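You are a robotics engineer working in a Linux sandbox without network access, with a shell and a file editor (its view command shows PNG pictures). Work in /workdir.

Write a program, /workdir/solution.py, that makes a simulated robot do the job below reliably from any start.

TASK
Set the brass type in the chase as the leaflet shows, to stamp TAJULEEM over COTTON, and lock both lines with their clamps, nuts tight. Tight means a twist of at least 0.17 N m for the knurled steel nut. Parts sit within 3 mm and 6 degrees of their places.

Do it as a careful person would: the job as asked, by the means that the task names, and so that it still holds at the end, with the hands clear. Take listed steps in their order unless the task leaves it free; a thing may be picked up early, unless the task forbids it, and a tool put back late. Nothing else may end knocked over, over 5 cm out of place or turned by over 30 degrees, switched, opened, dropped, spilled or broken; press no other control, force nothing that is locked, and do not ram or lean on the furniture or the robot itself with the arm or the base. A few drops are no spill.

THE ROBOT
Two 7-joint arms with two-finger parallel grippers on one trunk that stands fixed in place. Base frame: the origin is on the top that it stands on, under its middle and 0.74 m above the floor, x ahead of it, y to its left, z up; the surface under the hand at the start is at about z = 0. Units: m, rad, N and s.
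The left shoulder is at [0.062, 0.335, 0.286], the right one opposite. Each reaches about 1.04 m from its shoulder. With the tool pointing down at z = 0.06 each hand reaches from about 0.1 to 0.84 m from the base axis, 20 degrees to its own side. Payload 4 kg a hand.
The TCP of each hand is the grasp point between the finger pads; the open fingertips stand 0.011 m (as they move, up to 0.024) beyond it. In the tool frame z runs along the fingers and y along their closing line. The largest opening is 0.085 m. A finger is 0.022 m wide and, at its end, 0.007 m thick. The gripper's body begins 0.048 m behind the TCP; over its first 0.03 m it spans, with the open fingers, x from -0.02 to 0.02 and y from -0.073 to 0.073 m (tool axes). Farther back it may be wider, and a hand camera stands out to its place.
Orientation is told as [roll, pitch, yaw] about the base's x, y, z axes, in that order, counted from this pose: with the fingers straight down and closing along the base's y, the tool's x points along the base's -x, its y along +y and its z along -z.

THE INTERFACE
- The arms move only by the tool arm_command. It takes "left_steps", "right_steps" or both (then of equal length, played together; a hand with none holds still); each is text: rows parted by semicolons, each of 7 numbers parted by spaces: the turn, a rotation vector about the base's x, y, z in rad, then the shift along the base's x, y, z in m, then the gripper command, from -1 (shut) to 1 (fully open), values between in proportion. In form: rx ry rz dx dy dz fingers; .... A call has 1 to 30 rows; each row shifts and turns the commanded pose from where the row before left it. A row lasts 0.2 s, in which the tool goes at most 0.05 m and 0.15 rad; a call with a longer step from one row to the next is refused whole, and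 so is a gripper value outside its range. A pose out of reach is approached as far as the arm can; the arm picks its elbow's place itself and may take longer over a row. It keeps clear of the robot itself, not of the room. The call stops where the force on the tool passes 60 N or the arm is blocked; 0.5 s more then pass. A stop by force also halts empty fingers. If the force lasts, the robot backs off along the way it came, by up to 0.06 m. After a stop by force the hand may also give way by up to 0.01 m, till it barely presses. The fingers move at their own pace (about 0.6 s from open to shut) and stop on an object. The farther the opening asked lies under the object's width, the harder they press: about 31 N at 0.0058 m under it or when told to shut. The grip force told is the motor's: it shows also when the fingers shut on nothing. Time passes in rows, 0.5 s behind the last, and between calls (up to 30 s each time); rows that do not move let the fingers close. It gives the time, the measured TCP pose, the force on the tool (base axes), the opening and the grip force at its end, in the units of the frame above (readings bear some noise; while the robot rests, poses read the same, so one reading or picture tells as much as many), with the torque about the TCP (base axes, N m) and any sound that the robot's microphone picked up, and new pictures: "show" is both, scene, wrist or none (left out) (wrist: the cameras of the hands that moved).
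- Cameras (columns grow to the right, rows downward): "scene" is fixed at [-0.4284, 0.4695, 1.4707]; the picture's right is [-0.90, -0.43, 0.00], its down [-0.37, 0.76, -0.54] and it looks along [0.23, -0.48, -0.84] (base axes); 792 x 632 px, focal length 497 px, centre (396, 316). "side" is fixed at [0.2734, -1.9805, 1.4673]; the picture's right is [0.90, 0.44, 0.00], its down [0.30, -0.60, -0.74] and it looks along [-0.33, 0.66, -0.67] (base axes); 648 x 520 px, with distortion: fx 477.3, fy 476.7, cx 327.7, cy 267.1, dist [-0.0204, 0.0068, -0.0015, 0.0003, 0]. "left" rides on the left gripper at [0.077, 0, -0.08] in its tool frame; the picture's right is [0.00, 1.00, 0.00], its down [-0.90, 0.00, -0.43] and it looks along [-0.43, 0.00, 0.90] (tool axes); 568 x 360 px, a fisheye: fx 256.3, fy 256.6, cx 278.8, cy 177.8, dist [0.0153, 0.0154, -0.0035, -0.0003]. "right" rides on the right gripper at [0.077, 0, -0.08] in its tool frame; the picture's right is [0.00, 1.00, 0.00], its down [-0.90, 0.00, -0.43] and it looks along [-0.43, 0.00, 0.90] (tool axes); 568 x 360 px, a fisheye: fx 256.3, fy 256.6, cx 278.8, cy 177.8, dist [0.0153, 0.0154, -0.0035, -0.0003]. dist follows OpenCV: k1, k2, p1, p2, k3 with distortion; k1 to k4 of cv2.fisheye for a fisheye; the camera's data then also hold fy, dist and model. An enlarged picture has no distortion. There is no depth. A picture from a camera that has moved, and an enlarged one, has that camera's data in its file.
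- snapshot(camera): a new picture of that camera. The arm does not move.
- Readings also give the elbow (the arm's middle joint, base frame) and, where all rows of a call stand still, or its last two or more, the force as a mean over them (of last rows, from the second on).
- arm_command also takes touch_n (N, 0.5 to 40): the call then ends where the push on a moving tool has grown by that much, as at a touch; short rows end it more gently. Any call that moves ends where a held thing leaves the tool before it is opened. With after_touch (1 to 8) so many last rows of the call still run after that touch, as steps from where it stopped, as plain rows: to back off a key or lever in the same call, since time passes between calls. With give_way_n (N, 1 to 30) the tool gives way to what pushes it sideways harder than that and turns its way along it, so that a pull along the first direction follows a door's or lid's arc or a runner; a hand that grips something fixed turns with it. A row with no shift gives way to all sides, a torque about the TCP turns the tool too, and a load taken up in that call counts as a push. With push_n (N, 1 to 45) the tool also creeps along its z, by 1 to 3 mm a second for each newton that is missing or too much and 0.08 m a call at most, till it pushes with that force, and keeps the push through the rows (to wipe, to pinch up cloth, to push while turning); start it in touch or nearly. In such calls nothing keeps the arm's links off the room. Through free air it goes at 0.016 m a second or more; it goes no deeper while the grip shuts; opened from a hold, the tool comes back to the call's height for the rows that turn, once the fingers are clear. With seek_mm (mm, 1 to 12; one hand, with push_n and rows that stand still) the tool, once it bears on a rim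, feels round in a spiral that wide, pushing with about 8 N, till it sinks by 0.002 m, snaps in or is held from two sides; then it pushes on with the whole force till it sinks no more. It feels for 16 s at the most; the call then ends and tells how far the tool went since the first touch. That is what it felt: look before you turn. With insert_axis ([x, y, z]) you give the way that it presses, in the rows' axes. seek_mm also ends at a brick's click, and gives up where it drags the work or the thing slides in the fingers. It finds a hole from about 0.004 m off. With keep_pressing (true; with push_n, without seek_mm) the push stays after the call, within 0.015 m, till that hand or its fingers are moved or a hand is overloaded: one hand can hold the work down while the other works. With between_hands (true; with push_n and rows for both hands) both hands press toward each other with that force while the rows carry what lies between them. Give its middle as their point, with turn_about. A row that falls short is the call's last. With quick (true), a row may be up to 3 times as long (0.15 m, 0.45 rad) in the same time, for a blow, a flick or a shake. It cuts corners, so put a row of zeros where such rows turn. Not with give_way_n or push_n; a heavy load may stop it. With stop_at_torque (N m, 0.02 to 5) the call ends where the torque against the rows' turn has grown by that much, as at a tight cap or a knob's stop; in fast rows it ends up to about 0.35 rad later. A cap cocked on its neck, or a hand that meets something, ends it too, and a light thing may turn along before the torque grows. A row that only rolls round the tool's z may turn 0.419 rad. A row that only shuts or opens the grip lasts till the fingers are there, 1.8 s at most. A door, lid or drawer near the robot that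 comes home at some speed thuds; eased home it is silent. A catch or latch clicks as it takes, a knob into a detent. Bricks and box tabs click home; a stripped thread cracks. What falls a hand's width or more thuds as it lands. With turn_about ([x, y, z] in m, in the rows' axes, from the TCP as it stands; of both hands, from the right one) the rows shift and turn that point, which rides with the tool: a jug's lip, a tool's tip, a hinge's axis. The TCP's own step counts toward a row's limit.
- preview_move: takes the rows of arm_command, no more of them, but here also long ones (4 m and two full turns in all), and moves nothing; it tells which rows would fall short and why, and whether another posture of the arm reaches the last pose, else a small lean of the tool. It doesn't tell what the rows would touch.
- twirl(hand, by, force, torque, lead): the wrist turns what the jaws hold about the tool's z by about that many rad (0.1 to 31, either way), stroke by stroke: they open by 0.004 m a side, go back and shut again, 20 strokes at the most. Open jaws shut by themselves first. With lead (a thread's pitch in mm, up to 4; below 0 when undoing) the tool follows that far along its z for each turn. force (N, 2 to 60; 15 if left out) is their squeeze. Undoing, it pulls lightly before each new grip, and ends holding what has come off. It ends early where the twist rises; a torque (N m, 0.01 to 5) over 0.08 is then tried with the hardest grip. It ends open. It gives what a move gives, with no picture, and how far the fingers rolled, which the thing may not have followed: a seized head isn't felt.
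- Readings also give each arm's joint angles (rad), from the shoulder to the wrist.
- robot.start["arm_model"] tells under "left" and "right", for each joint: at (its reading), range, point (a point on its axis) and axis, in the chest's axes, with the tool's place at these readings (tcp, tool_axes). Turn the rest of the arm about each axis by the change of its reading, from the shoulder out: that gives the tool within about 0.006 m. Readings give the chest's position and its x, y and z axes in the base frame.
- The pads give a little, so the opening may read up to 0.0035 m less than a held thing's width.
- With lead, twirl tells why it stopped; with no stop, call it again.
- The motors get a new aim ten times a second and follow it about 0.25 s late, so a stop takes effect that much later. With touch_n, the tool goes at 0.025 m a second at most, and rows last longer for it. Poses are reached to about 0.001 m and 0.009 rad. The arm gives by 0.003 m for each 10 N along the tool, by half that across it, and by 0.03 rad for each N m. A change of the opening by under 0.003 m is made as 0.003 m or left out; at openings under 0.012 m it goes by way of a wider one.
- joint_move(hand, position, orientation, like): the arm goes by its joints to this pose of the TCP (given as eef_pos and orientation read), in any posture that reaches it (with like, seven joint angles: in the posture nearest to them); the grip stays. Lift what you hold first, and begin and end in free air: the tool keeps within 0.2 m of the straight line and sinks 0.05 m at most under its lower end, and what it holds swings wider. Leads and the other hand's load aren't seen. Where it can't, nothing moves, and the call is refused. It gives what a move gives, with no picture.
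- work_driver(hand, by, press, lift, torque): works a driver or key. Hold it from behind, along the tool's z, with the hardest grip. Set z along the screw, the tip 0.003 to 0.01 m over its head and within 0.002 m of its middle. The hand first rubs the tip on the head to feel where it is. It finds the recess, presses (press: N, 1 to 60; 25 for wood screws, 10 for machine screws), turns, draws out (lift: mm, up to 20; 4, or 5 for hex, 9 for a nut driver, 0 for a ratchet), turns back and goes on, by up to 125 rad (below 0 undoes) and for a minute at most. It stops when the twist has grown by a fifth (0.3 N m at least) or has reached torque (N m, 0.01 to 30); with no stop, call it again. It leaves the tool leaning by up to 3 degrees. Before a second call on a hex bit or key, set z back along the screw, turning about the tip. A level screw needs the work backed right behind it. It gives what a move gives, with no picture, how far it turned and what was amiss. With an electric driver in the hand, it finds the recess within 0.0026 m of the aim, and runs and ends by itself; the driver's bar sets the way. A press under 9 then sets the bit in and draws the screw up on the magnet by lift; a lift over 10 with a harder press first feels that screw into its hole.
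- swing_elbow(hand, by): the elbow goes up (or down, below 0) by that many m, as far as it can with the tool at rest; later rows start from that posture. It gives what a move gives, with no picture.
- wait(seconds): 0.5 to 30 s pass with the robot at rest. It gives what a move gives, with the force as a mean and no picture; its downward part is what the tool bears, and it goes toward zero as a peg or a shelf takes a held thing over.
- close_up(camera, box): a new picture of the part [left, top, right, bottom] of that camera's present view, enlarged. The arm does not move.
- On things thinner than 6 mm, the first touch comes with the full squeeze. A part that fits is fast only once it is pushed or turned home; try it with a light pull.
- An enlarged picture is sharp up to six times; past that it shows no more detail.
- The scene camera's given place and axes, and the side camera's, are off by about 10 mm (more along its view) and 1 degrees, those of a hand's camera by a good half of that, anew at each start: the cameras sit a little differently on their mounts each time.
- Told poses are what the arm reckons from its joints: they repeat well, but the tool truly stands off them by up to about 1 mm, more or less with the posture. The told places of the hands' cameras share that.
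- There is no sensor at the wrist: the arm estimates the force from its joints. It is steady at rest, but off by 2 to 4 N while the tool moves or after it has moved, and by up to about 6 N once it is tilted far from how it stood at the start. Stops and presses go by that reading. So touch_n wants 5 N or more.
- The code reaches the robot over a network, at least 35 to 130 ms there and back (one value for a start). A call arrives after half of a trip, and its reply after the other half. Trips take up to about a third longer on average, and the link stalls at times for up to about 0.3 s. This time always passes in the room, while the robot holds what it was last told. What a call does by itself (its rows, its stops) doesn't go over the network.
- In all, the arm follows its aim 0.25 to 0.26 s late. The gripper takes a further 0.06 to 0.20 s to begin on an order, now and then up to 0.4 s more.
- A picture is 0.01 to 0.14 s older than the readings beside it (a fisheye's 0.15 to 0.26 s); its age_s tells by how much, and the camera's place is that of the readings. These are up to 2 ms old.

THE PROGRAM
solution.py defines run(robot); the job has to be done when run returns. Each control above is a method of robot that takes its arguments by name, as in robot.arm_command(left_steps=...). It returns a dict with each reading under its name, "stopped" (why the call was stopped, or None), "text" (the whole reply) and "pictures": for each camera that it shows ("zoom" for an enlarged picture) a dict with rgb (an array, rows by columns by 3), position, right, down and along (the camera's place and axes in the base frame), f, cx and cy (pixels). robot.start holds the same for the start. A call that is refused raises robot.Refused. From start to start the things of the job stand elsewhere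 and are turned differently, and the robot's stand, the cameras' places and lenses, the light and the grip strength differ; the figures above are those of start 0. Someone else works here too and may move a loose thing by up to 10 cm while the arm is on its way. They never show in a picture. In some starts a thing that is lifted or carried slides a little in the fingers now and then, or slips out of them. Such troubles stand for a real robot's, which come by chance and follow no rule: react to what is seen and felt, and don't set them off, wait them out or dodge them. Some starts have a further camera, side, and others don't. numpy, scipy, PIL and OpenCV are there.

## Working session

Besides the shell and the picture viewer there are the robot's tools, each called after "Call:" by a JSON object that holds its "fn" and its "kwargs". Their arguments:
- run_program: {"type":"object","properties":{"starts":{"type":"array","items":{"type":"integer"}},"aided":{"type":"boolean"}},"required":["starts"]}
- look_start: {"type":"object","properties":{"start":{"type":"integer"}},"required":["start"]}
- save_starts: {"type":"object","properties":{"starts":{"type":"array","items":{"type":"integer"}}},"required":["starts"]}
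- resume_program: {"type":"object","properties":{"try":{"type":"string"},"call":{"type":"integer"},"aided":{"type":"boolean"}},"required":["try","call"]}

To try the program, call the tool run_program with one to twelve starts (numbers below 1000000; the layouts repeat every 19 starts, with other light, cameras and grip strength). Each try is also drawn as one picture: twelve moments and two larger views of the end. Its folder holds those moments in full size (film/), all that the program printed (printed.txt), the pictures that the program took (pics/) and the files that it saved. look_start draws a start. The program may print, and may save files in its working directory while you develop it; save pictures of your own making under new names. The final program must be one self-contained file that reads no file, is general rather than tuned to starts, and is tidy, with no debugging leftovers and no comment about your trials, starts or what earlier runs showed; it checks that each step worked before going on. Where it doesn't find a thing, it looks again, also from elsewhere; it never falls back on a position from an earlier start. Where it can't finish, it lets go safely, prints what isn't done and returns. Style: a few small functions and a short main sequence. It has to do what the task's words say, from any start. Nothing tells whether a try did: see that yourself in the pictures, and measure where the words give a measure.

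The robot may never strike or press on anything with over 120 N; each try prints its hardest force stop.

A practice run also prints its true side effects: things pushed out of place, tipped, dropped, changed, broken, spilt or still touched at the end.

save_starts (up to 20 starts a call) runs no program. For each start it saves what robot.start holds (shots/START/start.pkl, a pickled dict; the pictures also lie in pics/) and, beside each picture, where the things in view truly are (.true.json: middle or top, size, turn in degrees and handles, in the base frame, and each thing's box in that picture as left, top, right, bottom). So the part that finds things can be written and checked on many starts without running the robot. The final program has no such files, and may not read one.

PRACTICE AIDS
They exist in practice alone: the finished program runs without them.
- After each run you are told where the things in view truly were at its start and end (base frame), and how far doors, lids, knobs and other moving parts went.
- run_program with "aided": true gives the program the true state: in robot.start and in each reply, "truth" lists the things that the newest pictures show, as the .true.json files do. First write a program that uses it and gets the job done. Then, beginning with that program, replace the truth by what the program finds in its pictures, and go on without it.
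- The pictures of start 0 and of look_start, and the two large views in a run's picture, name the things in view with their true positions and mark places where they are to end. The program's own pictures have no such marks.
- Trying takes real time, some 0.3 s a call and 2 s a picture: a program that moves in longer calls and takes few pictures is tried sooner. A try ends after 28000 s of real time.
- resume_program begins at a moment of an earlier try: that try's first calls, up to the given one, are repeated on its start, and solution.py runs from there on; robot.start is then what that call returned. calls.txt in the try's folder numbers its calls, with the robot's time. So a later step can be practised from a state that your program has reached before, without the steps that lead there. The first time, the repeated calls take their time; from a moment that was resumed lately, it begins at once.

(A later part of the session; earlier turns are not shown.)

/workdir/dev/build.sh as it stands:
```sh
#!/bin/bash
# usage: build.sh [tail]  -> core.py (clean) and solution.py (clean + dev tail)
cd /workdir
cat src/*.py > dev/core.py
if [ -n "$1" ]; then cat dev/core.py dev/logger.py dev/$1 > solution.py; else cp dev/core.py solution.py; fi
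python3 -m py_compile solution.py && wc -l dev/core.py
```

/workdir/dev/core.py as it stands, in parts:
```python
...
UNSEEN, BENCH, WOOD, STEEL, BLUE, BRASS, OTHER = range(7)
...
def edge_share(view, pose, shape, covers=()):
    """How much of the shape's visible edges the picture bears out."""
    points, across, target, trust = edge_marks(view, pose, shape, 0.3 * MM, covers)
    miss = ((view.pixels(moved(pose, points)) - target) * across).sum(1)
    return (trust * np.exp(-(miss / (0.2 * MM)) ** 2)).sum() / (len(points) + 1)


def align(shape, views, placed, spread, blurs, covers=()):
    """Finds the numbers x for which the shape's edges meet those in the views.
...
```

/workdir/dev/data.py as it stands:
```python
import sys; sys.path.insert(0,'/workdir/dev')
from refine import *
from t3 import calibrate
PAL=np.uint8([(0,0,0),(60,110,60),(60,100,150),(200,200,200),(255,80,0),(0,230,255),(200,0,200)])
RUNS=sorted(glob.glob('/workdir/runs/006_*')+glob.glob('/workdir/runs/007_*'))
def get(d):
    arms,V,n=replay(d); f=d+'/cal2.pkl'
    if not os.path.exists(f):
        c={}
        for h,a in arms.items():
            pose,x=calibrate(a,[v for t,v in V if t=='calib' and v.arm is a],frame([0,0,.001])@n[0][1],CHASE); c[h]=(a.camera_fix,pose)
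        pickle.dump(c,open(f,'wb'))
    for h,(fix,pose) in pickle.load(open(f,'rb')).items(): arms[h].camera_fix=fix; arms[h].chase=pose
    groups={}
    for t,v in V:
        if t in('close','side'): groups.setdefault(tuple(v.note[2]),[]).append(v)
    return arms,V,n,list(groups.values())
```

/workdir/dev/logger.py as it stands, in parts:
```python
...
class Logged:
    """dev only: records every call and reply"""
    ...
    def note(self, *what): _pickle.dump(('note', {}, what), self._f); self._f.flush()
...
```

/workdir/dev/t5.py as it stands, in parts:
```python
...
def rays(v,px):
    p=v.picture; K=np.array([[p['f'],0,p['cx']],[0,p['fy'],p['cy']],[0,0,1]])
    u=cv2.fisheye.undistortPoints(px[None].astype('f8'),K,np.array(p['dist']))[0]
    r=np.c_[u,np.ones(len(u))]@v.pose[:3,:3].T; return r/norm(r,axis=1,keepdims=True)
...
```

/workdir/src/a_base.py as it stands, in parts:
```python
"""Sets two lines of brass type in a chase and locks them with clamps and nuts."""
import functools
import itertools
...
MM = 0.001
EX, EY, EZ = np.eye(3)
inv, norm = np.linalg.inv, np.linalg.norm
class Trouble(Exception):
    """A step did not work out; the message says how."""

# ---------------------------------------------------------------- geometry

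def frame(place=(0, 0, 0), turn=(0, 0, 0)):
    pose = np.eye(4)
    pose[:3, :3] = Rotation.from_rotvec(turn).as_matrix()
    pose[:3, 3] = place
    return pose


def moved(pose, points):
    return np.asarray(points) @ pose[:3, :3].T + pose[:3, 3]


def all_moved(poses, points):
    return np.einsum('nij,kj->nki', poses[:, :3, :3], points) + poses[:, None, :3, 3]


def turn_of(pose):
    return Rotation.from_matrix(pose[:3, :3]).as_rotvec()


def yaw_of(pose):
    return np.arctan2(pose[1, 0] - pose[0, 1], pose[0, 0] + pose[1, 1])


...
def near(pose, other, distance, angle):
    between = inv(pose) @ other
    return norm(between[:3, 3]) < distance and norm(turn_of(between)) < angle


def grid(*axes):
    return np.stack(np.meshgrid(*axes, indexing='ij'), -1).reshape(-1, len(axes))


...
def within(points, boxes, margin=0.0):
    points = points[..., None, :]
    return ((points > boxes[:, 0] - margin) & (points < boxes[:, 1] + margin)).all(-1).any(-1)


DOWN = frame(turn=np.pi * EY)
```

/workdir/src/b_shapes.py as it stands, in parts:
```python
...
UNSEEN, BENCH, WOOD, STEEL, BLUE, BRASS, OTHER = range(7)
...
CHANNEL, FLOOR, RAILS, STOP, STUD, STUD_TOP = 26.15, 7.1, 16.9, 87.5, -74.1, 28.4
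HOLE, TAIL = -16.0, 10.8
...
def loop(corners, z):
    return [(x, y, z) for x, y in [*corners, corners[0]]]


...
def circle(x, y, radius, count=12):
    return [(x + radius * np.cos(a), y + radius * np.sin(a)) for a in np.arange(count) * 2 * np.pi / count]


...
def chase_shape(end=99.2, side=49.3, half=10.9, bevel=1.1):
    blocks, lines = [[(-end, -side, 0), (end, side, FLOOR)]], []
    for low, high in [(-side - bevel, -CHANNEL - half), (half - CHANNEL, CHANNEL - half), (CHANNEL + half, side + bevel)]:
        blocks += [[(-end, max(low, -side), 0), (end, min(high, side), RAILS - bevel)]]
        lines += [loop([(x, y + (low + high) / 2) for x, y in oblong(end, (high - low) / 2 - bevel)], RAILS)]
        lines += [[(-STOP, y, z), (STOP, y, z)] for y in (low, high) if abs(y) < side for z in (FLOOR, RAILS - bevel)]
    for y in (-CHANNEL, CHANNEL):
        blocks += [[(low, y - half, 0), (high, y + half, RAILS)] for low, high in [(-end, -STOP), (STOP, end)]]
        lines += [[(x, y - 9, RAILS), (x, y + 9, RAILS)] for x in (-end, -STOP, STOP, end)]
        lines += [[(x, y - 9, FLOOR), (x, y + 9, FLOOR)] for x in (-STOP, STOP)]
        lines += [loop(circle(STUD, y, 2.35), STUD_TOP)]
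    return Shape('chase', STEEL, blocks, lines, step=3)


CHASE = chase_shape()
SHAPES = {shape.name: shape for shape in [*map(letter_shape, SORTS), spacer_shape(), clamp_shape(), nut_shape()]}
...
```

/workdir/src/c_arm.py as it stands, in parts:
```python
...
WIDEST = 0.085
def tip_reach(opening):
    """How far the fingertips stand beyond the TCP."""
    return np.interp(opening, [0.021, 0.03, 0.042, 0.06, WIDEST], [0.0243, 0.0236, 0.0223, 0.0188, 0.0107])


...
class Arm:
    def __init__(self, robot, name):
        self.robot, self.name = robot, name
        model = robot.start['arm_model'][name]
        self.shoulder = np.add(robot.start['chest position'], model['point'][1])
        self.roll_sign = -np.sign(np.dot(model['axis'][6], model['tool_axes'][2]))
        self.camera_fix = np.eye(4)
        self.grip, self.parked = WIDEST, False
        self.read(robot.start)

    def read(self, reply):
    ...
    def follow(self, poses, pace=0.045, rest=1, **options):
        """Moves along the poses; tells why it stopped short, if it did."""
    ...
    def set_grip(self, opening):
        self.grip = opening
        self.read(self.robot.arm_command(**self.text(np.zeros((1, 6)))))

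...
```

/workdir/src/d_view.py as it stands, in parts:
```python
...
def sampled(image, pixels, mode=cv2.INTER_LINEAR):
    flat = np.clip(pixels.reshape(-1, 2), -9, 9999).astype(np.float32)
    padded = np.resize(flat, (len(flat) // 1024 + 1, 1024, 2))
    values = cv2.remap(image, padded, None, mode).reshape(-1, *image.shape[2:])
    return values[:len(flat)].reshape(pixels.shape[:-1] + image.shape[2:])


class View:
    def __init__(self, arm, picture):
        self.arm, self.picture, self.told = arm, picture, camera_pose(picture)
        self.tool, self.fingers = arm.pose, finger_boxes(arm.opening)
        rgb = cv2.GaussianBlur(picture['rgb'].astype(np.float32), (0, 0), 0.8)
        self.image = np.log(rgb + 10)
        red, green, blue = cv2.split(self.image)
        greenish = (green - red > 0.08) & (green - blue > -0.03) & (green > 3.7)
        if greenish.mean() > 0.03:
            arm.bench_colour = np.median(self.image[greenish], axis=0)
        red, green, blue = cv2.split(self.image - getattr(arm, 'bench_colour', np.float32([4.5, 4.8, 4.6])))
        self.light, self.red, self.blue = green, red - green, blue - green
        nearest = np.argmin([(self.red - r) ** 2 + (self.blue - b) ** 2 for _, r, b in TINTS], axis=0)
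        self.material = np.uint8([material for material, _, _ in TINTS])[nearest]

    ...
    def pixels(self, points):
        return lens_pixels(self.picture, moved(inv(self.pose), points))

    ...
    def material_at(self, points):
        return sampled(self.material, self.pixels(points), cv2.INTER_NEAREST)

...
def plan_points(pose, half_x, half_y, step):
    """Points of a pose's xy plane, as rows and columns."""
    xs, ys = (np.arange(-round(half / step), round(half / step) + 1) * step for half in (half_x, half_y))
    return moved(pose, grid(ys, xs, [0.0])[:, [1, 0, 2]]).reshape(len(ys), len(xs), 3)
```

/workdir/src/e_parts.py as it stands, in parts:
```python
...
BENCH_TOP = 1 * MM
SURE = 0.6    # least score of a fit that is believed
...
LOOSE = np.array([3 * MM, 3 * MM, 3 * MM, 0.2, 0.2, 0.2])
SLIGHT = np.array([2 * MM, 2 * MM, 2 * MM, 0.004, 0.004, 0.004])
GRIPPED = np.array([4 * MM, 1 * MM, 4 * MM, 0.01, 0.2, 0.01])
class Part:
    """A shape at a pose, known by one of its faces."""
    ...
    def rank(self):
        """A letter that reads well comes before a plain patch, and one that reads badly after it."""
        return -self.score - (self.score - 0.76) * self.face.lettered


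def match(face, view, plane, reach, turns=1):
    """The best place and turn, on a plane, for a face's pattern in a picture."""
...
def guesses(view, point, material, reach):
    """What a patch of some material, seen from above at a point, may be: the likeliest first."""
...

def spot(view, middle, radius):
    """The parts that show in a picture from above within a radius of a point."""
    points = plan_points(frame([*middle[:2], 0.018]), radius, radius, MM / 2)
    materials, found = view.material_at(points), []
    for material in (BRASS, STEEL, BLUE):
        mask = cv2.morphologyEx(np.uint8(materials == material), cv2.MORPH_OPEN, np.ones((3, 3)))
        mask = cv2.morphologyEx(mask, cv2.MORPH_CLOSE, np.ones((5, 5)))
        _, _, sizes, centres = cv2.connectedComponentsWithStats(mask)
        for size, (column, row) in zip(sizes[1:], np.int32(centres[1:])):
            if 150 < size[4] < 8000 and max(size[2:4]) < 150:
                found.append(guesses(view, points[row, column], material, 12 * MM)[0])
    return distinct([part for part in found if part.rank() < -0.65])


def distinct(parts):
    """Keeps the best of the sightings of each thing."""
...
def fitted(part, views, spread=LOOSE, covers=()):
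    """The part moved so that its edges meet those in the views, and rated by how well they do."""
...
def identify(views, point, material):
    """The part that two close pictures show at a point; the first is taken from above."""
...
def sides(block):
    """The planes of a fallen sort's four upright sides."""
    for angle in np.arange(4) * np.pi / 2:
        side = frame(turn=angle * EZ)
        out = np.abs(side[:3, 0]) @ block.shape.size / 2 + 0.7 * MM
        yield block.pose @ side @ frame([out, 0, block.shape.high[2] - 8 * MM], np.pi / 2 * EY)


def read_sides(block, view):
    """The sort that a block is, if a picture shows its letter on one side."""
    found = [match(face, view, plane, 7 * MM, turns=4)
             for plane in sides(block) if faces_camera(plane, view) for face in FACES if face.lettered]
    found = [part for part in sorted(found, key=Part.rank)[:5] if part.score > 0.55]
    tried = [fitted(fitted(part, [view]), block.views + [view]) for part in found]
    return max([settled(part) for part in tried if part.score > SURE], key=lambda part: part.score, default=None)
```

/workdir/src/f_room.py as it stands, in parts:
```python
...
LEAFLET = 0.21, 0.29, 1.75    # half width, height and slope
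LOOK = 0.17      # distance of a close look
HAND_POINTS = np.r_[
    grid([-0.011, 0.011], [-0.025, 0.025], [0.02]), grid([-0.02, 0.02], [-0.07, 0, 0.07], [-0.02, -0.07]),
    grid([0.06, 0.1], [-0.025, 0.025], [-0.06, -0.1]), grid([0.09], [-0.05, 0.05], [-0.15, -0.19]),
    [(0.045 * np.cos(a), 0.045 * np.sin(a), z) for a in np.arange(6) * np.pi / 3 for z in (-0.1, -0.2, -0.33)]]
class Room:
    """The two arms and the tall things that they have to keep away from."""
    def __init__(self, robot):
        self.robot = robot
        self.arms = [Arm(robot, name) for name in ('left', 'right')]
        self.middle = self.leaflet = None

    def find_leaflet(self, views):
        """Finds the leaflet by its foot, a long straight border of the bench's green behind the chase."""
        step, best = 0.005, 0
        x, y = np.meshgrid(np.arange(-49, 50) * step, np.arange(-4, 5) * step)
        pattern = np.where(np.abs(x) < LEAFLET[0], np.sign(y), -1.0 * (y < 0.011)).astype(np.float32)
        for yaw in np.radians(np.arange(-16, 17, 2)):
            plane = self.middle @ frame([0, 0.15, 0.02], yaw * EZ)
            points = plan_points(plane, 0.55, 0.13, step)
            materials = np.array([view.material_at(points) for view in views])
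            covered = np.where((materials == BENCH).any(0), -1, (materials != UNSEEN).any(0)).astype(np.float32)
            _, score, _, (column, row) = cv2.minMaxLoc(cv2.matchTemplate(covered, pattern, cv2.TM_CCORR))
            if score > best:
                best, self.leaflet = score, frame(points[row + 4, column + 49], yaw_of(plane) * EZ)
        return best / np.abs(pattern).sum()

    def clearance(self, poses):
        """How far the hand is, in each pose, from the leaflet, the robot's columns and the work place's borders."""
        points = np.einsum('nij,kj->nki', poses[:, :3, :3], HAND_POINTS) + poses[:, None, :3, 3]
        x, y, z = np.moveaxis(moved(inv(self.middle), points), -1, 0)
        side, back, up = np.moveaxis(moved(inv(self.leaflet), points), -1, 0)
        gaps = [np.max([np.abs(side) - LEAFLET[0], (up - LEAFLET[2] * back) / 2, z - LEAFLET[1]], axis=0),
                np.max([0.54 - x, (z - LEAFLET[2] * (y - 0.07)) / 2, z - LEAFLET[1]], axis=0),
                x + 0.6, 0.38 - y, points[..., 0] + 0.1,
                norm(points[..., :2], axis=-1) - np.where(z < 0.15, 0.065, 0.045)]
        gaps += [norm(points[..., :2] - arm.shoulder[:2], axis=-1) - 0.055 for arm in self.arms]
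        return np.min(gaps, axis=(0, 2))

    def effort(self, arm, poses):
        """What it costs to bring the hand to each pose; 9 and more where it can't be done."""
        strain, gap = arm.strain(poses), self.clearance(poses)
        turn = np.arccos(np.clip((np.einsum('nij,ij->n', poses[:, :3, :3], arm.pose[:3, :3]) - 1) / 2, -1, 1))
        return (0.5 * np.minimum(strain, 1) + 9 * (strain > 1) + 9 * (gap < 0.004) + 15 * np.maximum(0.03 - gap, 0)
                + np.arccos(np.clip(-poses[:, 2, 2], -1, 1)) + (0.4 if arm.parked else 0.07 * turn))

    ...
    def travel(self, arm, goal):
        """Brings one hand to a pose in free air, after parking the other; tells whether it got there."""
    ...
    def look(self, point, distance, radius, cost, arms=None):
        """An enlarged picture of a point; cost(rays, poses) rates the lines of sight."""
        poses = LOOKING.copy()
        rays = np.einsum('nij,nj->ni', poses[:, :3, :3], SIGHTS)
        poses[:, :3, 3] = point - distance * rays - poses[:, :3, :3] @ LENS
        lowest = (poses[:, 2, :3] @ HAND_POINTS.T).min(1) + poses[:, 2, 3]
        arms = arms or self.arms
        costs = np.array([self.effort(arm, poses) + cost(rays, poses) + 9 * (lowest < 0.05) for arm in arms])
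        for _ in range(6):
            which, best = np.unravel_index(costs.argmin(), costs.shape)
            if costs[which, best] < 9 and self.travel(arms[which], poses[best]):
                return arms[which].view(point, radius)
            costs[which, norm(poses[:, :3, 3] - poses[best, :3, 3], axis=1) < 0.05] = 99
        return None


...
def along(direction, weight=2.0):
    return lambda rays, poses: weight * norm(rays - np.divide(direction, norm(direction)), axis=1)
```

```bash
cd /workdir && python3 - <<'EOF'
s=open('src/f_room.py').read()
s=s.replace("points = np.einsum('nij,kj->nki', poses[:, :3, :3], HAND_POINTS) + poses[:, None, :3, 3]","points = all_moved(poses, HAND_POINTS)")
s=s.replace("                x + 0.6, 0.38 - y,","                np.maximum(0.49 - x, z - 0.07), x + 0.6, 0.38 - y,")
s=s.replace("        self.middle = self.leaflet = None\n","        self.middle = self.leaflet = self.chase = None\n        self.sightings, self.locked = [], []\n")
s=s.replace('''    def effort(''','''    def covers(self, chase):
        """The parts that are in their places, as poses and blocks."""
        return [(chase @ slot, shape.blocks) for shape, slot in self.locked]

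    def free(self, points, views):
        """Which points are in open air: above everything, or with bare bench or tray showing behind them."""
        height = points[..., 2] - BENCH_TOP
        lowness = np.max([sampled(view.lowness, view.pixels(points), cv2.INTER_NEAREST) for view in views], axis=0)
        tallest = np.where(moved(inv(self.middle), points)[..., 0] > 0.46, 0.08, 0.04)
        floor = np.choose(lowness, [tallest, TRAY_WALL, 0])
        on_chase = (np.abs(moved(inv(self.chase), points)[..., :2]) < CHASE.high[:2] + 4 * MM).all(-1)
        return (height > np.where(on_chase, 0, floor) + 1.2 * MM) & self.clear_of_chase(points, self.chase, 1.2 * MM)

    def clear_of_chase(self, points, chase, margin):
        solids = [(chase, CHASE.blocks), *self.covers(chase)]
        return ~np.any([within(moved(inv(pose), points), blocks, margin) for pose, blocks in solids], axis=0)

    def effort(''')
s=s.replace("LOOK = 0.17 ","TRAY_WALL = 0.011\nLOOK = 0.17 ")
s=s.replace('''            if costs[which, best] < 9 and self.travel(arms[which], poses[best]):
                return arms[which].view(point, radius)
''','''            arms[which].grip = WIDEST
            if costs[which, best] < 9 and self.travel(arms[which], poses[best]):
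                return arms[which].view(point, radius)
''')
s+='''

def aside(view, point):
    """Rates lines of sight to a point by how well they pair with that of a view."""
    first = (point - view.pose[:3, 3]) / norm(point - view.pose[:3, 3])
    return lambda rays, poses: 4 * np.abs(norm(rays - first, axis=1) - 0.46) + 1 + rays[:, 2]
'''
open('src/f_room.py','w').write(s)
s=open('src/b_shapes.py').read()
s=s.replace("        lines += [loop(circle(STUD, y, 2.35), STUD_TOP)]\n","        blocks += [[(STUD - 2, y - 2, 0), (STUD + 2, y + 2, STUD_TOP)]]\n        lines += [loop(circle(STUD, y, 2.35), STUD_TOP)]\n")
open('src/b_shapes.py','w').write(s)
s=open('src/c_arm.py').read()
s=s.replace("self.camera_fix = np.eye(4)\n","self.camera_fix, self.bench_colour = np.eye(4), np.float32([4.5, 4.66, 4.52])\n")
open('src/c_arm.py','w').write(s)
s=open('src/d_view.py').read()
s=s.replace("getattr(arm, 'bench_colour', np.float32([4.5, 4.8, 4.6]))","arm.bench_colour")
open('src/d_view.py','w').write(s)
EOF
cat > src/g_search.py <<'EOF'


# ---------------------------------------------------------------- finding the chase

def chase_in(view):
    """The rough pose of the chase: a grey oblong of its size with bench on both sides."""
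    points = plan_points(frame([0.4, 0, RAILS * MM]), 0.5, 0.8, 2 * MM)
    grey = cv2.morphologyEx(np.uint8(view.material_at(points) == STEEL), cv2.MORPH_CLOSE, np.ones((3, 3)))
    grey = cv2.morphologyEx(grey, cv2.MORPH_OPEN, np.ones((15, 15)))
    for outline in cv2.findContours(grey, cv2.RETR_EXTERNAL, cv2.CHAIN_APPROX_SIMPLE)[0]:
        (x, y), size, angle = cv2.minAreaRect(outline)
        if (np.abs(2 * MM * np.sort(size)[::-1] - CHASE.size[:2]) < [0.022, 0.018]).all():
            pose = frame([*points[round(y), round(x), :2], BENCH_TOP], np.radians(angle + 90 * np.argmax(size)) * EZ)
            beside = moved(pose, grid(np.linspace(-0.08, 0.08, 5), [-0.07, 0.07], [0]))
            if np.mean(view.material_at(beside) == BENCH) > 0.5:
                return pose
    return None


def find_chase(room):
    """Looks for the chase and the leaflet behind it, turning the raised hands until both show."""
    views = []
    for roll in (None, 0, 1.6, -1.6, 2.8, -2.8):
        for arm in room.arms:
            if roll is not None:
                lift = np.clip(0.4 - arm.pose[2, 3], 0, 0.1) * EZ
                arm.follow([frame(s * lift) @ arm.pose @ frame(turn=s * (roll - arm.roll) * EZ) for s in (0.5, 1)])
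            views.append(arm.view())
        poses = [pose @ frame(turn=turn * EZ) for pose in map(chase_in, views) if pose is not None for turn in (0, np.pi)]
        score, room.leaflet, room.middle = max(((*find_leaflet(pose, views), pose) for pose in poses),
                                               key=lambda found: found[0], default=(0, None, None))
        if score > 0.7:
            return
    raise Trouble('the chase was not found')


def find_leaflet(middle, views):
    """Finds the leaflet by its foot, a long straight border of the bench's green behind the chase."""
    step, found = 0.005, []
    x, y = np.meshgrid(np.arange(-49, 50) * step, np.arange(-4, 5) * step)
    pattern = np.where(np.abs(x) < LEAFLET[0], np.sign(y), -1.0 * (y < 0.011)).astype(np.float32)
    for yaw in np.radians(np.arange(-16, 17, 2)):
        plane = middle @ frame([0, 0.15, 0.02], yaw * EZ)
        points = plan_points(plane, 0.55, 0.13, step)
        materials = np.array([view.material_at(points) for view in views])
        covered = np.where((materials == BENCH).any(0), -1, (materials != UNSEEN).any(0)).astype(np.float32)
        _, score, _, (column, row) = cv2.minMaxLoc(cv2.matchTemplate(covered, pattern, cv2.TM_CCORR))
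        found.append((score / np.abs(pattern).sum(), frame(points[row + 4, column + 49], yaw_of(plane) * EZ)))
    return max(found, key=lambda pair: pair[0])


def calibrate(room, arm):
    """Finds how the hand's camera sits on its mount, and where the chase is, from pictures all round it."""
    start = room.middle if room.chase is None else room.chase
    bearing = np.arctan2(*(start[:3, 3] - arm.shoulder)[1::-1])
    views = []
    for yaw, side, lean, distance in [(0.9, 0, 0, 0.19), (2, 1, 0, 0.27), (3.1, 0, 0.6, 0.24), (4.2, -1, 0, 0.22),
                                      (5.3, 0, 0.3, 0.2)]:
        turn = (frame(turn=(bearing + yaw) * EZ) @ frame(turn=-lean * EY) @ DOWN)[:3, :3]
        sight = along(turn @ [-0.22, 0.45 * side, 1])
        views.append(room.look(moved(start, [0, 0, RAILS * MM]), distance, 0.125, arms=[arm],
                               cost=lambda rays, poses: sight(rays, poses) + 2 * norm(poses[:, :3, :3] - turn, axis=(1, 2))))
    views = [view for view in views if view]

    def placed(x, view):
        return view.pose @ frame(x[:3], x[3:6]) @ inv(view.pose) @ start @ frame([x[6], x[7], 0], x[8] * EZ)

    if len(views) < 3:
        return False
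    blurs = np.repeat([8, 6, 4, 3, 2, 1.4, 1, 0.6, 0.4, 0.3], 2)
    x = align(CHASE, views, placed, np.repeat([0.006, 0.012, 0.01, 0.05], [3, 3, 2, 1]), blurs)
    arm.camera_fix = arm.camera_fix @ inv(frame(x[:3], x[3:6]))
    poses = [start @ frame([x[6], x[7], 0], (x[8] + turn) * EZ) for turn in (0, np.pi)]
    fits = [np.mean([chase_seen(view, pose)[1] for view in views]) for pose in poses]
    print(arm.name, 'calibration', np.round(fits, 3), (x[:3] / MM).round(1), np.degrees(x[3:6]).round(2))  # DEV
    if max(fits) > 0.4 and room.chase is None:
        room.chase = poses[np.argmax(fits)]
    return max(fits) > 0.4


def chase_seen(view, chase, covers=()):
    """Where one view takes the chase to be, and how well it fits there."""
    def placed(x, _):
        return chase @ frame(x[:3], x[3:])

    spread = np.repeat([1.5 * MM, 0.004], 3)
    pose = placed(align(CHASE, [view], placed, spread, (1.5, 1.5, 1, 1, 0.6, 0.4, 0.3, 0.25), covers), view)
    return pose, edge_share(view, pose, CHASE, covers)


# ---------------------------------------------------------------- searching the bench

def survey(room, middles):
    """Notes all the parts that show from high above some points."""
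    for middle in middles:
        view = room.look(middle, 0.38, 0.18, along(-EZ))
        if view:
            found = [part for part in spot(view, middle, 0.27, room.covers(room.chase)) if belongs(room, part)]
            room.sightings = distinct(room.sightings + found)


def belongs(room, part):
    x, y, _ = moved(inv(room.middle), part.middle)
    return abs(x) < 0.58 and -0.42 < y < 0.32 and room.clearance(frame(part.middle + 0.03 * EZ)[None] @ DOWN) > -0.06


def tiles(room, xs, ys):
    points = moved(room.middle, [(x, y, 0) for k, x in enumerate(xs) for y in ys[::(-1) ** k]])
    return np.maximum(points, [0.14, -9, -9])


def examine(room, sighting):
    """A close look at a thing from above and from aside; a fallen sort is read from all sides."""
    point, radius = sighting.middle, 0.028 + sighting.shape.size[0] / 2
    top = room.look(point, LOOK, radius, along(-EZ))
    if top is None:
        return None
    wide = top.arm.view()
    guess = guesses(top, point, sighting.shape.material, 20 * MM)[0]
    if guess.score < 0.5:
        return None
    second = room.look(guess.middle, LOOK, radius, aside(top, guess.middle), [top.arm])
    part = second and identify([top, second], guess.middle, sighting.shape.material)
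    if not part or part.score < SURE:
        return None
    if part.name == 'block':
        looks = (room.look(part.middle, LOOK, radius, along(-plane[:3, 2] - EZ, 4)) for plane in sides(part))
        part = next(filter(None, (read_sides(part, view) for view in looks if view)), part)
    part.views.append(wide)
    return part


def find(room, name):
    """Finds a loose part, or else a fallen sort that can't be read; searches the bench anew if need be."""
    for xs, ys in [((), ()), ((0.39, 0.13, -0.13, -0.39), (-0.19, 0.07)), ((-0.48, -0.25, 0, 0.25, 0.45), (-0.3, -0.07, 0.15))]:
        survey(room, tiles(room, xs, ys))
        examined, unread = [], []
        while True:
            left = [part for part in room.sightings if part.shape.material == SHAPES[name].material
                    and (part.name == name or not part.views and (xs or part.name == 'block') or part.name == 'block')
                    and all(norm(part.middle - place) > 8 * MM for place in examined)]
            if not left:
                break
            sighting = min(left, key=lambda part: part.rank() + (part.name != name))
            room.sightings.remove(sighting)
            part = examine(room, sighting)
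            examined += [thing.middle for thing in (sighting, part) if thing]
            print('examined', sighting.name, sighting.middle.round(3), round(sighting.score, 2), '->', part and (part.name, round(part.score, 2)))  # DEV
            if part is None and sighting.name == name and sighting.score > 0.8:
                survey(room, [sighting.middle])
            if part and part.name == name:
                return part
            if part:
                room.sightings.append(part)
                unread += [part] * (part.name == 'block')
        if unread:
            room.sightings.remove(unread[0])
            return unread[0]
    raise Missing(f'no {name} was found')
EOF
python3 - <<'EOF'
s=open('/workdir/src/f_room.py').read()
a=s.index('    def find_leaflet'); b=s.index('    def clearance')
open('/workdir/src/f_room.py','w').write(s[:a]+s[b:])
s=open('/workdir/src/a_base.py').read()
s=s.replace('''

# ---------------------------------------------------------------- geometry''','''

class Missing(Trouble):
    """A part is nowhere to be seen."""


# ---------------------------------------------------------------- geometry''')
open('/workdir/src/a_base.py','w').write(s)
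s=open('/workdir/src/e_parts.py').read()
s=s.replace('''def spot(view, middle, radius):
    """The parts that show in a picture from above within a radius of a point."""
    points = plan_points(frame([*middle[:2], 0.018]), radius, radius, MM / 2)
    materials, found = view.material_at(points), []
''','''def spot(view, middle, radius, covers=()):
    """The parts that show in a picture from above round a point, other than the covered ones."""
    points = plan_points(frame([*middle[:2], 0.018]), radius, radius, MM / 2)
    shown, found = view.material.copy(), []
    for pose, blocks in covers:
        corners = grid(*np.transpose([blocks.min((0, 1)) - 2 * MM, blocks.max((0, 1)) + 2 * MM]))
        cv2.fillConvexPoly(shown, cv2.convexHull(np.int32(view.pixels(moved(pose, corners)))), UNSEEN)
    materials = sampled(shown, view.pixels(points), cv2.INTER_NEAREST)
''')
open('/workdir/src/e_parts.py','w').write(s)
EOF
cat > src/h_handle.py <<'EOF'


# ---------------------------------------------------------------- choosing a hold

SLACK = 4 * MM    # between each open finger and the part
Plan = collections.namedtuple('Plan', 'cost arm grip width goal')


def finger_points(width, slack):
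    """Points on the outside of the fingers, in the tool's frame."""
    ys = width / 2 + slack + np.array([0, 8 * MM])
    return grid(np.linspace(-0.011, 0.011, 4), [*ys, *-ys], tip_reach(width) - np.array([0, 4, 8, 13, 19, 26]) * MM)


def hand_points(width):
    """Points on the open fingers, and a little way outside the rest of the hand."""
    links = grid([-0.022, 0.022], np.array([-1, -0.5, 0.5, 1]) * (width / 2 + 0.04), [-0.008, -0.03])
    return np.r_[finger_points(width, SLACK) * [1.1, 1, 1], links, HAND_POINTS[4:] * [1.12, 1.12, 1] + [0, 0, 0.006]]


def holds(part):
    """For each way that the hand may point: poses of the tool in the part's frame, and how poorly each holds."""
    shape = part.shape
    cloud = grid(*[np.arange(low + 0.75 * MM, high, 1.5 * MM) for low, high in zip(shape.low, shape.high)])
    cloud = cloud[within(cloud, shape.blocks)] - shape.middle
    for axis, sign, angle in itertools.product(range(3), (1, -1), np.radians(np.arange(0, 360, 10))):
        y = sign * np.eye(3)[axis]
        z = Rotation.from_rotvec(angle * y).apply(np.eye(3)[axis - 1])
        if part.pose[2, :3] @ z > -0.48 or axis == 2 and shape.name == 'clamp':
            continue
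        turn, width = np.c_[np.cross(y, z), y, z], shape.size[axis]
        face = (cloud[np.abs(cloud[:, axis]) < 0.76 * MM] @ turn)[:, ::2]
        face = np.unique(face.round(5), axis=0)
        offsets = grid(np.arange(-24, 25, 1.0) * MM, face[:, 1].min() + np.arange(3, 17) * MM)
        apart = face - offsets[:, None]
        touching = (np.abs(apart[..., 0]) < 0.011) & (apart[..., 1] < 0)
        area = 2.25 * touching.sum(1) + 1e-3
        poor = 60 / area + 20 * np.abs(touching @ face[:, 0] * 2.25 / area) + 12 * np.abs(offsets[:, 0])
        poses = np.tile(frame(), (len(offsets), 1, 1))
        poses[:, :3, :3] = turn
        poses[:, :3, 3] = shape.middle + (offsets - [0, tip_reach(width)]) @ turn[:, ::2].T
        order = np.argsort(poor)[:np.sum(area > 55)]
        yield poses[order], poor[order], width


def best_plan(room, part, goals, suits, extra=None):
    """The easiest way to take a part to one of the goals, which differ only in place and bearing."""
    plans = []
    for grips, poor, width in holds(part):
        fit = suits(goals[0] @ grips, width) & (all_moved(part.pose @ grips, finger_points(width, 0))[..., 2].min(1) > 0)
        if fit.any():
            fit[fit] = room.free(all_moved(part.pose @ grips[fit], hand_points(width)), part.views).all(1)
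        if fit.any():
            grip = grips[fit.argmax()]
            for arm in room.arms:
                costs = poor[fit.argmax()] + room.effort(arm, (part.pose @ grip)[None]) + room.effort(arm, goals @ grip)
                costs += room.doubt * room.chance.random(len(goals)) + (0 if extra is None else extra(goals @ grip, width))
                plans.append(Plan(costs.min(), arm, grip, width, goals[costs.argmin()]))
    return min([plan for plan in plans if plan.cost < 8], key=lambda plan: plan.cost, default=None)


def seating_plan(room, part, slot):
    """A plan that takes a part straight to its slot, with the hand upright and clear of the type before it."""
    def suits(tools, width):
        local = inv(room.chase @ slot) @ tools
        upright = local[:, 2, 2] < -0.999
        if part.name == 'nut':
            return upright & (norm(local[:, :2, 3], axis=1) < 0.1 * MM)
        tips = all_moved(local, finger_points(width, 0))
        return (upright & (np.abs(local[:, 1, 1]) > 0.999) & (tips[..., 0].max(1) < part.shape.high[0] - 1.5 * MM)
                & (tips[..., 2].min(1) > (RAILS + 1.9) * MM - slot[2, 3]))

    goals = room.chase @ slot @ part.shape.alike
    plans = [best_plan(room, part, group, suits) for group in ([goals] if part.name == 'nut' else goals[:, None])]
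    return min(filter(None, plans), key=lambda plan: plan.cost, default=None)


def resting_poses(part, turn_over):
    """How a part may be put down on the bench, in order of choice: upright, as it lies, or on a side."""
    up = part.pose[2, :3]
    lying = np.eye(3)[np.abs(up).argmax()] * np.sign(up[np.abs(up).argmax()])
    upright = max((pose[:3, 2] for pose in part.shape.alike), key=up.__matmul__)
    choices = [EX, EY] if turn_over or up @ upright < -0.7 else [upright, lying]
    for axis in choices:
        pose = frame()
        pose[:3, :3] = Rotation.align_vectors([EZ], [axis])[0].as_matrix()
        corners = moved(pose, part.shape.corners)
        yield frame([*-moved(pose, part.shape.middle)[:2], -corners[:, 2].min()]) @ pose


def shifting_plan(room, part, turn_over):
    """A plan that takes a part to a bare spot near the chase."""
    view = room.look(tiles(room, [0], [-0.1])[0], 0.38, 0.2, along(-EZ))
    if view is None:
        return None
    views = [view, view.arm.view()]
    spots = moved(room.middle, grid(np.arange(-6, 7) * 0.04, [-0.2, -0.17, -0.14, -0.11, -0.09, 0.09], [0]))
    disc = np.array([(*point, 2 * MM) for scale in (0.2, 0.45, 0.7, 1) for point in circle(0, 0, scale, 16)])
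    spots = spots[room.free(spots[:, None] + disc * [*[0.022 + part.shape.size[0] / 2] * 2, 1], views).all(1)]
    hands = np.array([[frame(place + 0.04 * EZ, yaw * EZ) @ DOWN for yaw in np.arange(8) * np.pi / 4]
                      for place in [room.chase[:3, 3], *spots]])
    efforts = np.array([np.median([room.effort(arm, poses) for poses in hands], axis=1) for arm in room.arms])
    awkward = (efforts[:, :1] + efforts[:, 1:]).min(0) + 2 * norm(spots - room.chase[:3, 3], axis=1)
    sites = np.array([frame(spot, yaw * EZ) for spot in spots for yaw in np.arange(12) * np.pi / 6])

    def suits(tools, width):
        return all_moved(tools, hand_points(width))[..., 2].min(1) > BENCH_TOP + 1.5 * MM

    def extra(tools, width):
        return np.repeat(awkward, 12) + 9 * ~room.free(all_moved(tools, hand_points(width)[::3]), views).all(1)

    plans = (best_plan(room, part, sites @ rest, suits, extra) for rest in resting_poses(part, turn_over) if len(sites))
    return next(filter(None, plans), None)


# ---------------------------------------------------------------- handling

def reach(room, arm, pose):
    if not room.travel(arm, pose):
        raise Trouble(f'the {arm.name} hand did not get there')


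def backed(pose, distance):
    return pose @ frame(-distance * EZ)


def holding(plan):
    return -4 * MM < plan.arm.opening - plan.width < 1.5 * MM


def take(room, part, plan):
    """Picks a part up, after a last look from right above it."""
    arm = plan.arm
    arm.grip = plan.width + 2 * SLACK
    reach(room, arm, backed(part.pose @ plan.grip, 0.035))
    seen = fitted(part, [arm.view(part.middle, 0.02 + part.shape.size[0] / 2)], SLIGHT)
    print('take', arm.name, round(plan.cost, 2), 'seen', round(seen.score, 2), ((seen.middle - part.middle) / MM).round(1))  # DEV
    if seen.score < 0.45:
        raise Trouble(f'the {part.name} is no longer where it was')
    goal = frame((seen.middle - part.middle) * [1, 1, 0]) @ part.pose @ plan.grip
    arm.follow([backed(goal, 0.022)], rest=0)
    if arm.follow([goal], rest=2, touch_n=9) and not near(arm.pose, goal, 2 * MM, 0.03):
        raise Trouble(f'the fingers met something beside the {part.name}')
    arm.set_grip(0)
    print('gripped', round(arm.opening / MM, 1), round(plan.width / MM, 1), (inv(goal) @ arm.pose)[:3, 3].round(4))  # DEV
    if not holding(plan):
        raise Trouble(f'the fingers missed the {part.name}')
    room.load = part, plan
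    arm.follow([frame(0.02 * EZ) @ arm.pose], pace=0.02, rest=0)


def in_hand(room, part, plan):
    """Where the part sits in the fingers, as a picture shows it."""
    arm = plan.arm
    expected = Part(part.face, arm.pose @ inv(plan.grip))
    if not holding(plan):
        raise Trouble(f'the {part.name} slipped out of the fingers')
    view = arm.view(expected.middle, 0.02 + part.shape.size[0] / 2)
    tries = [expected, match(part.face, view, expected.pose @ part.face.pose, 8 * MM)]
    return max((fitted(guess, [view], GRIPPED) for guess in tries), key=lambda part: part.score)


def let_go(room, arm):
    arm.set_grip(min(max(arm.opening, 0.012) + 2 * SLACK + 2 * MM, WIDEST))
    room.load = None
    arm.follow([backed(arm.pose, 0.035)], pace=0.03)


def put_down(room, part, plan):
    """Stands the part in the hand on the bench."""
    arm, tool = plan.arm, plan.goal @ plan.grip
    reach(room, arm, frame(0.03 * EZ) @ tool)
    if not holding(plan):
        raise Trouble(f'the {part.name} slipped out of the fingers')
    arm.follow([frame(8 * MM * EZ) @ tool], rest=0)
    arm.follow([frame(-1 * MM * EZ) @ tool], pace=0.002, touch_n=7)
    let_go(room, arm)
    room.sightings.append(Part(part.face, plan.goal, 1.0))


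def aim(room, part, plan):
    """Over the slot: the pose of the tool that brings the part, as it is held, into it."""
    arm = plan.arm
    reach(room, arm, frame((0.04 - plan.goal[2, 3]) * EZ) @ plan.goal @ plan.grip)
    held = in_hand(room, part, plan)
    view = arm.view(moved(arm.pose, [0.05, 0, 0.05]), 0.1)
    chase, fit = chase_seen(view, room.chase, room.covers(room.chase) + [(held.pose, part.shape.blocks)])
    slid = inv(arm.pose @ inv(plan.grip)) @ held.pose
    print('aim', round(held.score, 2), (slid[:3, 3] / MM).round(1), np.degrees(turn_of(slid)).round(1), 'chase', round(fit, 2), ((inv(room.chase) @ chase)[:3, 3] / MM).round(1), np.degrees(turn_of(inv(room.chase) @ chase)).round(2))  # DEV
    if held.score < 0.45 or fit < 0.3:
        raise Trouble(f'the {part.name} could not be made out over the chase')
    goal = chase @ inv(room.chase) @ plan.goal
    if near(slid, frame(), 1, 0.03):
        return frame(moved(goal, part.shape.middle) - held.middle) @ arm.pose, chase
    return goal @ inv(held.pose) @ arm.pose, chase


def seat(room, part, plan):
    """Lowers the part into its channel; type is then slid up to the piece before it."""
    arm = plan.arm
    tool, chase = aim(room, part, plan)
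    gap = frame(-(0 if part.name == 'clamp' else 2 * MM) * chase[:3, 0])
    if not room.clear_of_chase(moved(tool, finger_points(plan.width, 0)), chase, 0.3 * MM).all():
        raise Trouble(f'the {part.name} has slid too far in the fingers')
    arm.follow([frame(z * EZ) @ gap @ tool for z in (0.028, 0.025 if part.name == 'clamp' else 0.014)], rest=1)
    stopped = arm.follow([gap @ tool], rest=2, touch_n=10)
    print('down', stopped, ((inv(chase) @ arm.pose - inv(chase) @ gap @ tool)[:3, 3] / MM).round(1), arm.force.round(1))  # DEV
    if arm.pose[2, 3] - tool[2, 3] > 2 * MM:
        raise Trouble(f'the {part.name} did not go in')
    arm.follow([tool], rest=2)
    print('slid', ((inv(chase) @ arm.pose - inv(chase) @ tool)[:3, 3] / MM).round(1), arm.force.round(1))  # DEV
    let_go(room, arm)


def sits_right(room, part, plan):
    """Whether a picture shows the part in its place."""
    arm, covers = plan.arm, room.covers(room.chase)
    chase, _ = chase_seen(arm.view(moved(arm.pose, [0.05, 0, 0.05]), 0.1), room.chase, covers + [(plan.goal, part.shape.blocks)])
    expected = Part(part.face, chase @ inv(room.chase) @ plan.goal)
    seen = fitted(expected, [arm.view(expected.middle, 0.02 + part.shape.size[0] / 2)], LOOSE / 2, covers + [(chase, CHASE.blocks)])
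    off = inv(expected.pose) @ seen.pose
    print('sits', round(seen.score, 2), (off[:3, 3] / MM).round(1), np.degrees(turn_of(off)).round(1))  # DEV
    return seen.score > 0.5 and near(seen.pose, expected.pose, 2 * MM, 0.07)
EOF
cat > src/z_main.py <<'EOF'


# ---------------------------------------------------------------- the job

LINES = {CHANNEL: [*'TAJULEEM'], -CHANNEL: ['spacer', *'COTTON', 'spacer']}
PLAY = 0.15    # mm left between neighbours


def slots():
    """Each part's name and its pose in the chase, in the leaflet's order."""
    for y, names in LINES.items():
        x = STOP
        for name in names:
            width = SHAPES[name].size[0] / MM + PLAY
            yield name, frame(np.array([x - width / 2, y, FLOOR]) * MM)
            x -= width
    for name, x, z in [('clamp', STUD - HOLE, FLOOR), ('nut', STUD, FLOOR + TAIL)]:
        for y in LINES:
            yield name, frame(np.array([x, y, z]) * MM)
EOF
sed -i 's/^import functools/import collections\nimport functools/' src/a_base.py
sed -i 's/        self.sightings, self.locked = \[\], \[\]/        self.sightings, self.locked, self.load = [], [], None\n        self.doubt, self.chance = 0.0, np.random.default_rng(0)/' src/f_room.py
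cat > dev/try1.py <<'EOF'


def run(robot):
    robot = Logged(robot); room = Room(robot); t0 = _time.process_time()
    find_chase(room)
    for arm in room.arms: calibrate(room, arm)
    robot.note('room', room.middle, room.leaflet, room.chase, [a.camera_fix for a in room.arms])
    for name, slot in list(slots())[:3]:
        print('==', name, 'call', robot.n, 'cpu', round(_time.process_time() - t0))
        part = find(room, name)
        plan = seating_plan(room, part, slot)
        take(room, part, plan); seat(room, part, plan); sits_right(room, part, plan)
        room.locked.append((part.shape, slot))
EOF
dev/build.sh try1.py
```

```text
1184 dev/core.py
```

Call:
{"fn": "run_program", "kwargs": {"starts": [2], "aided": true}}

```text
start 2: the program crashed; ended at 52 s after 27 calls; force stops 0; side effects: none; picture: runs/008_start2/film.png
truly, at the start (base frame, m): brass t letter middle [0.207, -0.195, 0.012], turned -105.0 degrees; brass a letter middle [0.234, -0.091, 0.012], turned -72.0 degrees; brass j letter middle [0.266, 0.024, 0.012], turned -152.0 degrees; brass u letter middle [0.442, -0.275, 0.012], turned 156.0 degrees; brass l letter middle [0.173, 0.164, 0.012], turned 35.0 degrees; brass e letter middle [0.454, 0.011, 0.012], turned 76.0 degrees; brass e letter middle [0.196, 0.046, 0.012], turned 165.0 degrees; brass m letter middle [0.254, 0.218, 0.012], turned 4.0 degrees; blue wedge clamp middle [0.13, 0.244, 0.01], turned -16.0 degrees; blank spacer middle [0.44, 0.185, 0.01], turned -45.0 degrees; brass c letter middle [0.402, 0.503, 0.012], turned -153.0 degrees; brass o letter middle [0.316, -0.195, 0.02], turned 49.0 degrees; brass t letter middle [0.365, 0.385, 0.02], turned 34.0 degrees; brass t letter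 middle [0.341, -0.145, 0.022], turned 95.0 degrees; brass o letter middle [0.209, 0.004, 0.012], turned 148.0 degrees; brass n letter middle [0.444, -0.044, 0.012], turned 72.0 degrees
truly, at the end (base frame, m): brass t letter middle [0.207, -0.195, 0.012], turned -105.0 degrees; brass a letter middle [0.234, -0.091, 0.012], turned -72.0 degrees; brass j letter middle [0.266, 0.024, 0.012], turned -152.0 degrees; brass u letter middle [0.442, -0.275, 0.012], turned 156.0 degrees; brass l letter middle [0.173, 0.164, 0.012], turned 35.0 degrees; brass e letter middle [0.454, 0.011, 0.012], turned 76.0 degrees; brass e letter middle [0.196, 0.046, 0.012], turned 165.0 degrees; brass m letter middle [0.254, 0.218, 0.012], turned 4.0 degrees; blue wedge clamp middle [0.13, 0.244, 0.01], turned -16.0 degrees; blank spacer middle [0.44, 0.185, 0.01], turned -45.0 degrees; brass c letter middle [0.402, 0.503, 0.012], turned -153.0 degrees; brass o letter middle [0.316, -0.195, 0.02], turned 49.0 degrees; brass t letter middle [0.365, 0.385, 0.02], turned 34.0 degrees; brass t letter middle [0.341, -0.145, 0.022], turned 95.0 degrees; brass o letter middle [0.209, 0.004, 0.012], turned 148.0 degrees; brass n letter middle [0.444, -0.044, 0.012], turned 72.0 degrees
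left calibration [0.56  0.552] [-3.1 -3.1  0.3] [ 0.   -0.35  0.09]
right calibration [0.639 0.627] [ 0.3 -1.2 -3.8] [-0.34  0.57 -0.1 ]
== T call 27 cpu 2
Traceback (most recent call last):
  File "solution.py", line 1219, in run
    part = find(room, name)
  File "solution.py", line 919, in find
    survey(room, tiles(room, xs, ys))
                 ~~~~~^^^^^^^^^^^^^^
  File "solution.py", line 891, in tiles
    points = moved(room.middle, [(x, y, 0) for k, x in enumerate(xs) for y in ys[::(-1) ** k]])
  File "solution.py", line 33, in moved
    return np.asarray(points) @ pose[:3, :3].T + pose[:3, 3]
           ~~~~~~~~~~~~~~~~~~~^~~~~~~~~~~~~~~~
ValueError: matmul: Input operand 1 has a mismatch in its core dimension 0, with gufunc signature (n?,k),(k,m?)->(n?,m?) (size 3 is different from 0)
```

```bash
cd /workdir && sed -i 's/points = moved(room.middle, \[(x, y, 0) for k, x in enumerate(xs) for y in ys\[::(-1) \*\* k\]\])/points = moved(room.middle, np.reshape([(x, y, 0) for k, x in enumerate(xs) for y in ys[::(-1) ** k]], (-1, 3)))/' src/g_search.py && dev/build.sh try1.py && cat > dev/t22.py <<'EOF'
import sys,time; sys.path.insert(0,'dev')
from data import *
S=dict(list(slots())[::-1])
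for d in RUNS[int(sys.argv[1])::2]:
    arms,V,n,G=get(d); out=[]; room=Room(arms['left'].robot); room.arms=list(arms.values()); room.chase=room.middle=arms['left'].chase
    for a in room.arms: a.parked=True
    wides=[v for t,v in V if t in('start','wide')]; room.leaflet=find_leaflet(room.middle,wides)[1]; sv=[v for t,v in V if t=='survey']; t0=time.time()
    mid=min(sv,key=lambda v:norm(v.pose[:2,3]-moved(room.middle,[0,-.15,0])[:2])); mid.arm.view=lambda *a:wides[1]; room.look=lambda *a:mid
    for g in G:
        if len(g)<2: continue
        _,name,c,t=g[0].note; mat=BRASS if 'brass' in name else BLUE if 'blue' in name else STEEL
        p=identify(g[:2],c,mat)
        if p is None or p.score<SURE: continue
        if p.name=='block': p=next(filter(None,(read_sides(p,v) for v in g[2:])))
        p.views+=sv
        pl=seating_plan(room,p,S[p.name])
        if pl: out.append(f'{p.name}{pl.arm.name[0]}{pl.cost:.1f}'); continue
        pl=shifting_plan(room,p,False); lean=lambda T:np.degrees(np.arccos(min(-T[2,2],1))).round()
        out.append(f'[{p.name} {p.middle.round(2)} up{p.pose[2,2]:.2f} '+(f'{pl.arm.name[0]}{pl.cost:.1f} lean {lean(p.pose@pl.grip)}/{lean(pl.goal@pl.grip)} to {pl.goal[:2,3].round(2)} up{pl.goal[2,2]:.0f}]' if pl else 'NONE]'))
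    print(d[-6:],f'{time.time()-t0:.0f}s',' '.join(out))
EOF
python3 dev/t22.py 0 & python3 dev/t22.py 1; wait
```

```text
1184 dev/core.py
start1 23s Er1.4 clampr2.1 nutr1.1 spacerl1.8 spacerl1.8 Ol1.2 nutl1.2 Ll1.5 Cl1.5 Ar1.7 Er1.4 Ol1.3 Tl1.4 Ml1.5 [T [ 0.16 -0.1   0.01] up0.00 l3.9 lean 30.0/60.0 to [ 0.37 -0.09] up1] Ur1.4 Jr1.7 Nl1.7 [T [0.25 0.08 0.01] up1.00 l2.4 lean 0.0/0.0 to [ 0.37 -0.09] up1] clampr2.3
start0 26s Tr1.5 El1.6 [T [ 0.16 -0.27  0.01] up1.00 l2.3 lean 0.0/0.0 to [0.26 0.04] up1] El1.4 Ul1.4 Or1.3 Al1.3 Nl1.4 nutl1.2 clampr2.4 nutr1.1 Mr1.2 Or1.3 Lr1.5 Jr1.6 spacerr2.0 Tr1.4 clampl2.5 [C [0.38 0.39 0.02] up0.98 l2.5 lean 4.0/10.0 to [0.26 0.08] up1] spacerl2.1
start6 27s Nr1.6 nutr1.1 Tl1.4 Tl1.4 Or1.5 El1.5 nutr1.3 Er1.7 Ar1.4 Ur1.3 clampr2.1 Jr1.5 Lr1.5 [clamp [0.16 0.31 0.01] up1.00 r2.9 lean 10.0/10.0 to [0.25 0.04] up1] Cl1.5 [M [0.22 0.38 0.01] up1.00 r2.6 lean 10.0/10.0 to [0.27 0.08] up1] [O [0.25 0.41 0.01] up-0.00 r2.9 lean 10.0/10.0 to [0.27 0.09] up0] spacerl1.9 spacerl1.8 Tl1.9
start9 29s [O [ 0.42 -0.29  0.01] up-0.00 r4.1 lean 30.0/60.0 to [0.26 0.16] up1] Ar1.7 nutl1.2 El1.8 Ul1.4 Tr1.5 Nr1.4 Er1.5 Tr1.4 [M [0.45 0.14 0.01] up1.00 r2.2 lean 0.0/0.0 to [0.26 0.08] up1] Lr1.6 clampr2.1 Cr1.5 Ol1.7 clampr2.5 spacerl2.0 spacerr2.2 [J [0.23 0.37 0.01] up1.00 r2.7 lean 10.0/10.0 to [0.26 0.08] up1] nutl1.3 [T [0.25 0.47 0.01] up1.00 l2.5 lean 10.0/10.0 to [0.26 0.08] up1]
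start3 27s Nr1.6 Tr1.8 [O [ 0.09 -0.43  0.01] up1.00 r3.5 lean 30.0/30.0 to [ 0.27 -0.2 ] up1] [E [ 0.41 -0.33  0.01] up-0.00 r4.4 lean 30.0/60.0 to [ 0.19 -0.08] up1] [E [ 0.16 -0.31  0.01] up1.00 l2.6 lean 10.0/10.0 to [ 0.27 -0.2 ] up1] Al1.5 clampl2.1 nutl1.1 Ur1.4 Tl1.4 Cl1.4 clampl2.1 spacerl2.2 Ml1.4 spacerl1.9 Lr1.6 Jl1.6 [T [0.26 0.14 0.01] up-0.00 r4.4 lean 20.0/70.0 to [ 0.16 -0.12] up1] Ol1.3 nutr1.4
start4 31s Or1.5 El1.4 El1.4 [T [ 0.25 -0.09  0.01] up-0.00 l4.2 lean 60.0/30.0 to [0.26 0.08] up1] Tl1.5 Nr1.3 Ar1.4 Ur1.3 nutr1.2 Or1.4 Lr1.5 clampr2.1 clampr2.2 Tl1.7 spacerr2.1 [C [0.43 0.3  0.01] up-0.00 l2.3 lean 0.0/0.0 to [0.45 0.01] up0] nutr1.3 [spacer [0.42 0.33 0.01] up0.00 l4.5 lean 20.0/70.0 to [0.26 0.08] up1] [J [0.3  0.36 0.02] up1.00 r2.5 lean 10.0/10.0 to [0.26 0.08] up1] [M [0.21 0.38 0.01] up1.00 r2.7 lean 10.0/10.0 to [0.26 0.08] up1]
start7 48s [O [ 0.32 -0.04  0.01] up1.00 l3.1 lean 0.0/0.0 to [0.45 0.38] up1] [E [0.4  0.01 0.01] up-0.00 r5.0 lean 30.0/60.0 to [0.45 0.3 ] up1] Nl1.8 Ul1.5 clampl2.3 Tl1.6 [T [0.23 0.2  0.01] up1.00 r2.9 lean 0.0/0.0 to [0.44 0.18] up1] [nut [0.17 0.2  0.01] up1.00 r3.0 lean 0.0/0.0 to [0.44 0.18] up1] [E [0.46 0.26 0.01] up1.00 l3.0 lean 0.0/0.0 to [0.45 0.38] up1] spacerr2.5 [M [0.14 0.38 0.01] up1.00 l4.4 lean 40.0/40.0 to [0.45 0.38] up1] [spacer [0.26 0.4  0.01] up1.00 l3.8 lean 20.0/20.0 to [0.25 0.62] up1] [nut [0.2  0.42 0.01] up1.00 r4.0 lean 20.0/20.0 to [0.45 0.34] up1] Al1.6 Ol1.8 [J [0.25 0.51 0.01] up1.00 l3.3 lean 10.0/10.0 to [0.25 0.62] up1] [clamp [0.19 0.53 0.01] up1.00 NONE] Tl1.9 [C [0.42 0.61 0.01] up-0.00 l5.2 lean 30.0/60.0 to [0.45 0.38] up1] Ll1.7
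```

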